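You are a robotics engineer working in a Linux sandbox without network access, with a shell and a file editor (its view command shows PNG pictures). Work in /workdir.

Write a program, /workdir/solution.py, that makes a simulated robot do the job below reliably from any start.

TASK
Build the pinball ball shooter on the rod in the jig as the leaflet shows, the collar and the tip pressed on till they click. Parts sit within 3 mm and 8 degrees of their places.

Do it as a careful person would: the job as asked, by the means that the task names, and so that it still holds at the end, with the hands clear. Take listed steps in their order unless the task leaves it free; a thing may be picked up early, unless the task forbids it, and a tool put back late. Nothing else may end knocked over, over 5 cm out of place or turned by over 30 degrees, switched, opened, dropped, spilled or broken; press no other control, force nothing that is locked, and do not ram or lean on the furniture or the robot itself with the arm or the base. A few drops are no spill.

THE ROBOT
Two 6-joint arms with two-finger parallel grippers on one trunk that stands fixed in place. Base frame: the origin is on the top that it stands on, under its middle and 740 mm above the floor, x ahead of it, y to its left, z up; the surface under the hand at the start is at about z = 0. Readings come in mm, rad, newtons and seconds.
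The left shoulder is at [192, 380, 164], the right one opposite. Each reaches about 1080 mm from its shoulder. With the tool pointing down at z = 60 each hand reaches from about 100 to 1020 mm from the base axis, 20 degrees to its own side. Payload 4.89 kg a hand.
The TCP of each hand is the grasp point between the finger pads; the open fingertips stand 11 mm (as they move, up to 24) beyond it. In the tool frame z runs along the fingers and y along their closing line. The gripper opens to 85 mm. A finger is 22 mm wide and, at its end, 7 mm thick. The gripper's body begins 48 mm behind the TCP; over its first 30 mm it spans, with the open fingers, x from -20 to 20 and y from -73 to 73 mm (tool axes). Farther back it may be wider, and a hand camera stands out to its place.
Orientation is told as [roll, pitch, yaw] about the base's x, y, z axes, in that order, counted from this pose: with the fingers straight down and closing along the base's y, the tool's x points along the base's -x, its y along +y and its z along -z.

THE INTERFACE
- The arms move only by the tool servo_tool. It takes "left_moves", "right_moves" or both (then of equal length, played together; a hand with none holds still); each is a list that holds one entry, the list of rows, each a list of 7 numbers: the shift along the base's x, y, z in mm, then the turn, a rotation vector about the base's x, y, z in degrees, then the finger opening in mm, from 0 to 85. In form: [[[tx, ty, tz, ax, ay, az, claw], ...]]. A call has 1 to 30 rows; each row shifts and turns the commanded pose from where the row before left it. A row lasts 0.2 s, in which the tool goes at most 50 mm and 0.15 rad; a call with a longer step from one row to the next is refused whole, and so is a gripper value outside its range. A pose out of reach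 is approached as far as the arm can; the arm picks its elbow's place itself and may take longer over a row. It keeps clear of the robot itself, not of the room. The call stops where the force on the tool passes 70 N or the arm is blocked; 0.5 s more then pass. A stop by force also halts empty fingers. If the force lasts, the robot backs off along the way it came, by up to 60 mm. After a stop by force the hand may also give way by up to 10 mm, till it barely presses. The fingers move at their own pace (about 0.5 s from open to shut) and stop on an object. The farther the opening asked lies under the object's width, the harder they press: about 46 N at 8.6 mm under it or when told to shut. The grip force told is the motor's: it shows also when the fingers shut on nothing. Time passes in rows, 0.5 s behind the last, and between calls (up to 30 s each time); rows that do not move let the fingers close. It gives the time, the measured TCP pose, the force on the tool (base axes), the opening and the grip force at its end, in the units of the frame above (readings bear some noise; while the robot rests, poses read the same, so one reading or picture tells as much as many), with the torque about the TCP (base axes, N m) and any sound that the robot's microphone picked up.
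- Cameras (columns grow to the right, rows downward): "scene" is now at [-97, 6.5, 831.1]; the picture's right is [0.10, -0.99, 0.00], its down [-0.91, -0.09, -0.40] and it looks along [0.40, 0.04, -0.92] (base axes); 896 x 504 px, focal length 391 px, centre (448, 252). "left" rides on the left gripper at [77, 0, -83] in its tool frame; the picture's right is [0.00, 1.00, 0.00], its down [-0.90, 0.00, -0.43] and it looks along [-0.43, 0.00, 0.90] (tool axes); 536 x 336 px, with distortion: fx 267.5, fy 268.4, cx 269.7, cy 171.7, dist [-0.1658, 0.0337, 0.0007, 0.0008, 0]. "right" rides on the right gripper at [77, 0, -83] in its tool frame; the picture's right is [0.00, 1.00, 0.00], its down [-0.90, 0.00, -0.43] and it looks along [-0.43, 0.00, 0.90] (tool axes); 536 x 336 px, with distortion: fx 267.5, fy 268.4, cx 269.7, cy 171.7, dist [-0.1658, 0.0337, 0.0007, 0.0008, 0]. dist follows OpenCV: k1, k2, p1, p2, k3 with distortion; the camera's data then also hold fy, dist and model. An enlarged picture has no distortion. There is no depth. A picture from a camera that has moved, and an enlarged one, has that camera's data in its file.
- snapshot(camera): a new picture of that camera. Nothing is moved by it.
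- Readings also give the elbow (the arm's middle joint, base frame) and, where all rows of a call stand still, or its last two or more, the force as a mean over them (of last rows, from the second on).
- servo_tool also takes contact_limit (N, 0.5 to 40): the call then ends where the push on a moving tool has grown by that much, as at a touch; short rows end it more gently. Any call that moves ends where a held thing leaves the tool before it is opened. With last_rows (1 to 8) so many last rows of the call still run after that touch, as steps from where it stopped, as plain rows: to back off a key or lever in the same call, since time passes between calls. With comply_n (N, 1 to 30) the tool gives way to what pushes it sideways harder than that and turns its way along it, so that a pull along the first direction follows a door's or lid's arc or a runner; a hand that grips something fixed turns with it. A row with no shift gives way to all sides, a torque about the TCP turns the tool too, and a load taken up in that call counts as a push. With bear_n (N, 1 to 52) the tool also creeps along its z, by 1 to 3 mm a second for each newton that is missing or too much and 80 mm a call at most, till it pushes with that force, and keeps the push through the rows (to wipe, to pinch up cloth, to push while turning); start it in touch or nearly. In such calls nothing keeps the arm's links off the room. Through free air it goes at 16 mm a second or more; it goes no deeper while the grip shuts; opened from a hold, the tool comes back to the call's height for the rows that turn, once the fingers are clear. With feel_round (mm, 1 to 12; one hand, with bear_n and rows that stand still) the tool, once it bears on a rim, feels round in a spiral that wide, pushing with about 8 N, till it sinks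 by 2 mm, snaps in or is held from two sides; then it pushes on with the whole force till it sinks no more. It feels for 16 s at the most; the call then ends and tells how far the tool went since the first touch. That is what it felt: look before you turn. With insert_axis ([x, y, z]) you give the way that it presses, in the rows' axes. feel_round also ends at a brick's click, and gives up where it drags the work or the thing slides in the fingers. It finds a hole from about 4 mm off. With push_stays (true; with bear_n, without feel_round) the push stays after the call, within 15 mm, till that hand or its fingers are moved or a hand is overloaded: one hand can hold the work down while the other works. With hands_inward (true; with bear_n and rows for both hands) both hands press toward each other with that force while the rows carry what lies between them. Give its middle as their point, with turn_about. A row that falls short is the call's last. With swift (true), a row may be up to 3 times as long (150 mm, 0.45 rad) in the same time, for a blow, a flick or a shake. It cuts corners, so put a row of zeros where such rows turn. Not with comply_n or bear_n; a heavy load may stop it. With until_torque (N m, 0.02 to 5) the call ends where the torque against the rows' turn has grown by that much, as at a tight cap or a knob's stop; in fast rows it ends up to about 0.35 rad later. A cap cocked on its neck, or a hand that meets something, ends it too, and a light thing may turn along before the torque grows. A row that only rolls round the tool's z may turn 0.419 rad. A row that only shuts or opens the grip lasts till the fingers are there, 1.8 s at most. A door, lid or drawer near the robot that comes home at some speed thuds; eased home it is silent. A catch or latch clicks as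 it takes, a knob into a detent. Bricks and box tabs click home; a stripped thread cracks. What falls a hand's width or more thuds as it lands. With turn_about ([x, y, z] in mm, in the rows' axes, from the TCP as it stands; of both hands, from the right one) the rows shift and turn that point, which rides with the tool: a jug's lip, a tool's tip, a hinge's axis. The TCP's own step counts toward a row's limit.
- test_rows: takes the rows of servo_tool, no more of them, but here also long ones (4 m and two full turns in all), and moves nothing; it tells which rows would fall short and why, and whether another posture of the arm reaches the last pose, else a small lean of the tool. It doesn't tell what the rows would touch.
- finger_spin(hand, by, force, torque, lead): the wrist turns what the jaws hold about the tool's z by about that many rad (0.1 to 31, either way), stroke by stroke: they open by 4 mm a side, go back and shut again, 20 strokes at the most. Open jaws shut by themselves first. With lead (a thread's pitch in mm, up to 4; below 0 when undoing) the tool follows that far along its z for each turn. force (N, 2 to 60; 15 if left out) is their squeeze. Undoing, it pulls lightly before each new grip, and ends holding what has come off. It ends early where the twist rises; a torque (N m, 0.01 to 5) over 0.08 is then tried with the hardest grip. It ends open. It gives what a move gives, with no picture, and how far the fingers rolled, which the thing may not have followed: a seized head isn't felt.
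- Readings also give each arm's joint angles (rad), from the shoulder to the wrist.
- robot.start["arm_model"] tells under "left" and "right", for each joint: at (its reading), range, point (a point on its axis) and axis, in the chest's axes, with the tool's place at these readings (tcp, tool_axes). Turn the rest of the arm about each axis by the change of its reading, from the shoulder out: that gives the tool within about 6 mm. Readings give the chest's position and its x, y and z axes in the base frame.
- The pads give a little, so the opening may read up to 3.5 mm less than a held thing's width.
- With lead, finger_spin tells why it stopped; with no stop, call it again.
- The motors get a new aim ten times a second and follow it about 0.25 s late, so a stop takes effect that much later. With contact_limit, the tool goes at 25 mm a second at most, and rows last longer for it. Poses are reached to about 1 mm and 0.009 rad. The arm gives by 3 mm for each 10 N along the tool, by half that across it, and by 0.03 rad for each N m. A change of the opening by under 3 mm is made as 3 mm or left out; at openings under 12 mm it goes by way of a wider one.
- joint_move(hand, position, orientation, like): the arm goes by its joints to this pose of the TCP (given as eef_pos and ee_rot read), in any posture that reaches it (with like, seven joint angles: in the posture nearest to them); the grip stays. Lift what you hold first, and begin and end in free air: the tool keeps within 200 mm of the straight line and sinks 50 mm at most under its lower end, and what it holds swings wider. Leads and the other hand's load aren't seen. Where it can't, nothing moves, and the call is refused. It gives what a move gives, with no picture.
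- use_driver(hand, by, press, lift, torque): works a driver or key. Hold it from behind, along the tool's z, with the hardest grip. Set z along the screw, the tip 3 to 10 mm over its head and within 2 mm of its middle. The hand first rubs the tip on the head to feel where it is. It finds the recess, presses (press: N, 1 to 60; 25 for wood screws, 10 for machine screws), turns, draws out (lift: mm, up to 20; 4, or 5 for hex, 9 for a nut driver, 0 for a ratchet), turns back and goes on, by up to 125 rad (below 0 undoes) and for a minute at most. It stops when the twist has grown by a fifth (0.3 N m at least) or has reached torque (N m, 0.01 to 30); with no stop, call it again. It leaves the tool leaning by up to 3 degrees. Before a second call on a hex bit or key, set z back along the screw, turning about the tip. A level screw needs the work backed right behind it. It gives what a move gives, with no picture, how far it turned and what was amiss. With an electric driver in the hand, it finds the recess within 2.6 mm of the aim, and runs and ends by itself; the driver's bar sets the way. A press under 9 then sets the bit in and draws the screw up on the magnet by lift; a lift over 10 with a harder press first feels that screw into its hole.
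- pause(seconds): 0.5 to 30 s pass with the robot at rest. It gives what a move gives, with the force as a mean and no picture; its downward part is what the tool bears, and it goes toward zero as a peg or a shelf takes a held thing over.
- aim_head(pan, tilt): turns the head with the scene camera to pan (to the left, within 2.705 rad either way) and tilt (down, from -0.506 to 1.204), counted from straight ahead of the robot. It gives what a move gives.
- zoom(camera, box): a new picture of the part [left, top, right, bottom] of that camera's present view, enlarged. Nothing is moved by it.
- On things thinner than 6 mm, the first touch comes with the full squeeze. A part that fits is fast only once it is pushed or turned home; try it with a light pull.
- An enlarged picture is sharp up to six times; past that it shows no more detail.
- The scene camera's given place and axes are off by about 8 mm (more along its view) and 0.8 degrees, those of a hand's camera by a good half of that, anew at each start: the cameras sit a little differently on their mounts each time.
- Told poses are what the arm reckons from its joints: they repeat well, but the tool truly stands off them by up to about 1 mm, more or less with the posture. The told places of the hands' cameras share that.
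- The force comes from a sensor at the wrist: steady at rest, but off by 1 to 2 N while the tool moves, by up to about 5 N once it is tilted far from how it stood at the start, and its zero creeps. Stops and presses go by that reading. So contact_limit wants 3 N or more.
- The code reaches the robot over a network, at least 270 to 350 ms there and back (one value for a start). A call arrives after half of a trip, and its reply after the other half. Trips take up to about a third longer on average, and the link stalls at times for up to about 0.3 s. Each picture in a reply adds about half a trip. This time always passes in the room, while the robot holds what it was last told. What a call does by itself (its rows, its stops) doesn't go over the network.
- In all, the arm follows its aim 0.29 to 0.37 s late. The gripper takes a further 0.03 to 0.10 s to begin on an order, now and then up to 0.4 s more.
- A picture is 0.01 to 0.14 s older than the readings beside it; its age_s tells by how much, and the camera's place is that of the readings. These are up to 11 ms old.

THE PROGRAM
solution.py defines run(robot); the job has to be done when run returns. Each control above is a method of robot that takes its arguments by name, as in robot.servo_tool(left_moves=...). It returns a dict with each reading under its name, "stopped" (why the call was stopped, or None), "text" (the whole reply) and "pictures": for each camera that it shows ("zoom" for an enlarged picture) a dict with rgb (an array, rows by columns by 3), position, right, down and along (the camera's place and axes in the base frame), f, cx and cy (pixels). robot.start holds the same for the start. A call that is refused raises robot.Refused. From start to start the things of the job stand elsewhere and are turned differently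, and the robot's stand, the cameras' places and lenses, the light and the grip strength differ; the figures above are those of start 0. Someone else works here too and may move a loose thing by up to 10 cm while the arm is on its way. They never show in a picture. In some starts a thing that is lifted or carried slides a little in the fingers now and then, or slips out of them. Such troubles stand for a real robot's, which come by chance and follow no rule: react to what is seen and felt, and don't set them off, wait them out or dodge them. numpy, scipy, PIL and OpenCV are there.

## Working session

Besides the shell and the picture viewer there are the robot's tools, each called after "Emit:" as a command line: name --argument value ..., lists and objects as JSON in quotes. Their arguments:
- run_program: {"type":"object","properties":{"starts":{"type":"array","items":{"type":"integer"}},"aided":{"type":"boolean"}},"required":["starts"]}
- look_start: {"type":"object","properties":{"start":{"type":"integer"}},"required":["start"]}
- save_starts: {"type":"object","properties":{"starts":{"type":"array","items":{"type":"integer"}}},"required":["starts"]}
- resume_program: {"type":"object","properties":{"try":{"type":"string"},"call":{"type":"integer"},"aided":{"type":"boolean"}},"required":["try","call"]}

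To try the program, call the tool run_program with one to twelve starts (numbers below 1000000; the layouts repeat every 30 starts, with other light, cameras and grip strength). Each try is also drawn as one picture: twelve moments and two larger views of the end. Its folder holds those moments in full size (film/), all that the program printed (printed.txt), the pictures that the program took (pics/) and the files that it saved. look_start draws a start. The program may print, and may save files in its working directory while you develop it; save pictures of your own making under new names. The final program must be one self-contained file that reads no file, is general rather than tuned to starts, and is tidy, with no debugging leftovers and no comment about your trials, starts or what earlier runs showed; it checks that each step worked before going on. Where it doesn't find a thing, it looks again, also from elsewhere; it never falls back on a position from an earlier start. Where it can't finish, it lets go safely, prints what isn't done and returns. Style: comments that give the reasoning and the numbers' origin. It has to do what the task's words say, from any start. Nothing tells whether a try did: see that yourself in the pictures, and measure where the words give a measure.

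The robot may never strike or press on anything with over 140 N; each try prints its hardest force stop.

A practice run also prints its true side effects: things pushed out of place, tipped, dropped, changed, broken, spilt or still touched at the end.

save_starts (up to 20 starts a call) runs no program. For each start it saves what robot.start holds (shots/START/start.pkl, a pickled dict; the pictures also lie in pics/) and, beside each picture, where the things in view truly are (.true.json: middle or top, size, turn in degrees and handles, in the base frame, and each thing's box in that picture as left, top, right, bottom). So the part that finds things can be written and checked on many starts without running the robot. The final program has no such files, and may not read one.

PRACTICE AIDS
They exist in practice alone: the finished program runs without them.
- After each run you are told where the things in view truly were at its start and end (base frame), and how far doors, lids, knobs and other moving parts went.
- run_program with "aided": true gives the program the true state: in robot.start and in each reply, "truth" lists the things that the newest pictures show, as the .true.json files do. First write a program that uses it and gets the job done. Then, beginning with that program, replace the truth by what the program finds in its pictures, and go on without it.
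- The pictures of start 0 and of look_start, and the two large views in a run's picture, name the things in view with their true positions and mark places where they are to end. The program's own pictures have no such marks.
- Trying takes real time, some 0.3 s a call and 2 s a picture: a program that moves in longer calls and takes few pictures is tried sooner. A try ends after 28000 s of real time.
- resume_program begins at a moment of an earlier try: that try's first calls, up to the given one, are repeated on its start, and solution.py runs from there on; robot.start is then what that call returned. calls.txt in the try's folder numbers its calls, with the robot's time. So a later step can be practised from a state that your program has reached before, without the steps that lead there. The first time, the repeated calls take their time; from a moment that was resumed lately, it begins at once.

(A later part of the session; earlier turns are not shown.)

View /workdir/view/last_four.png

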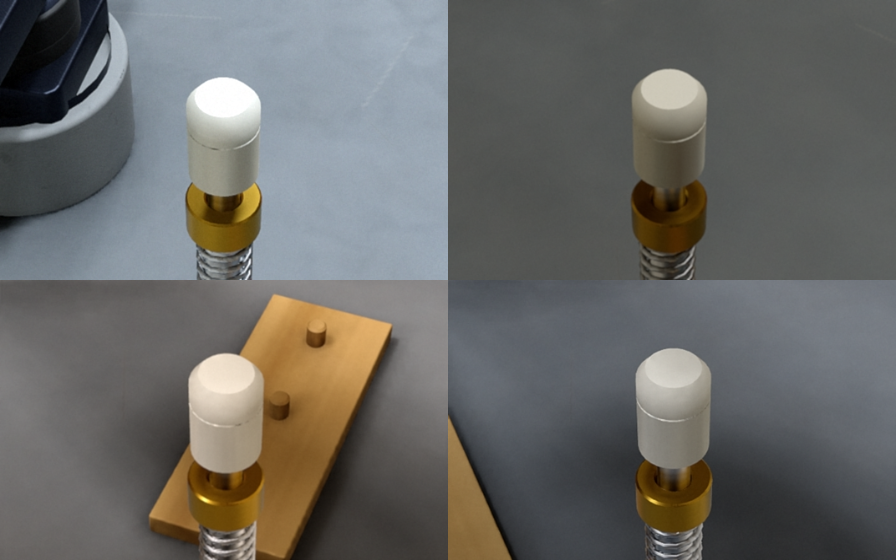

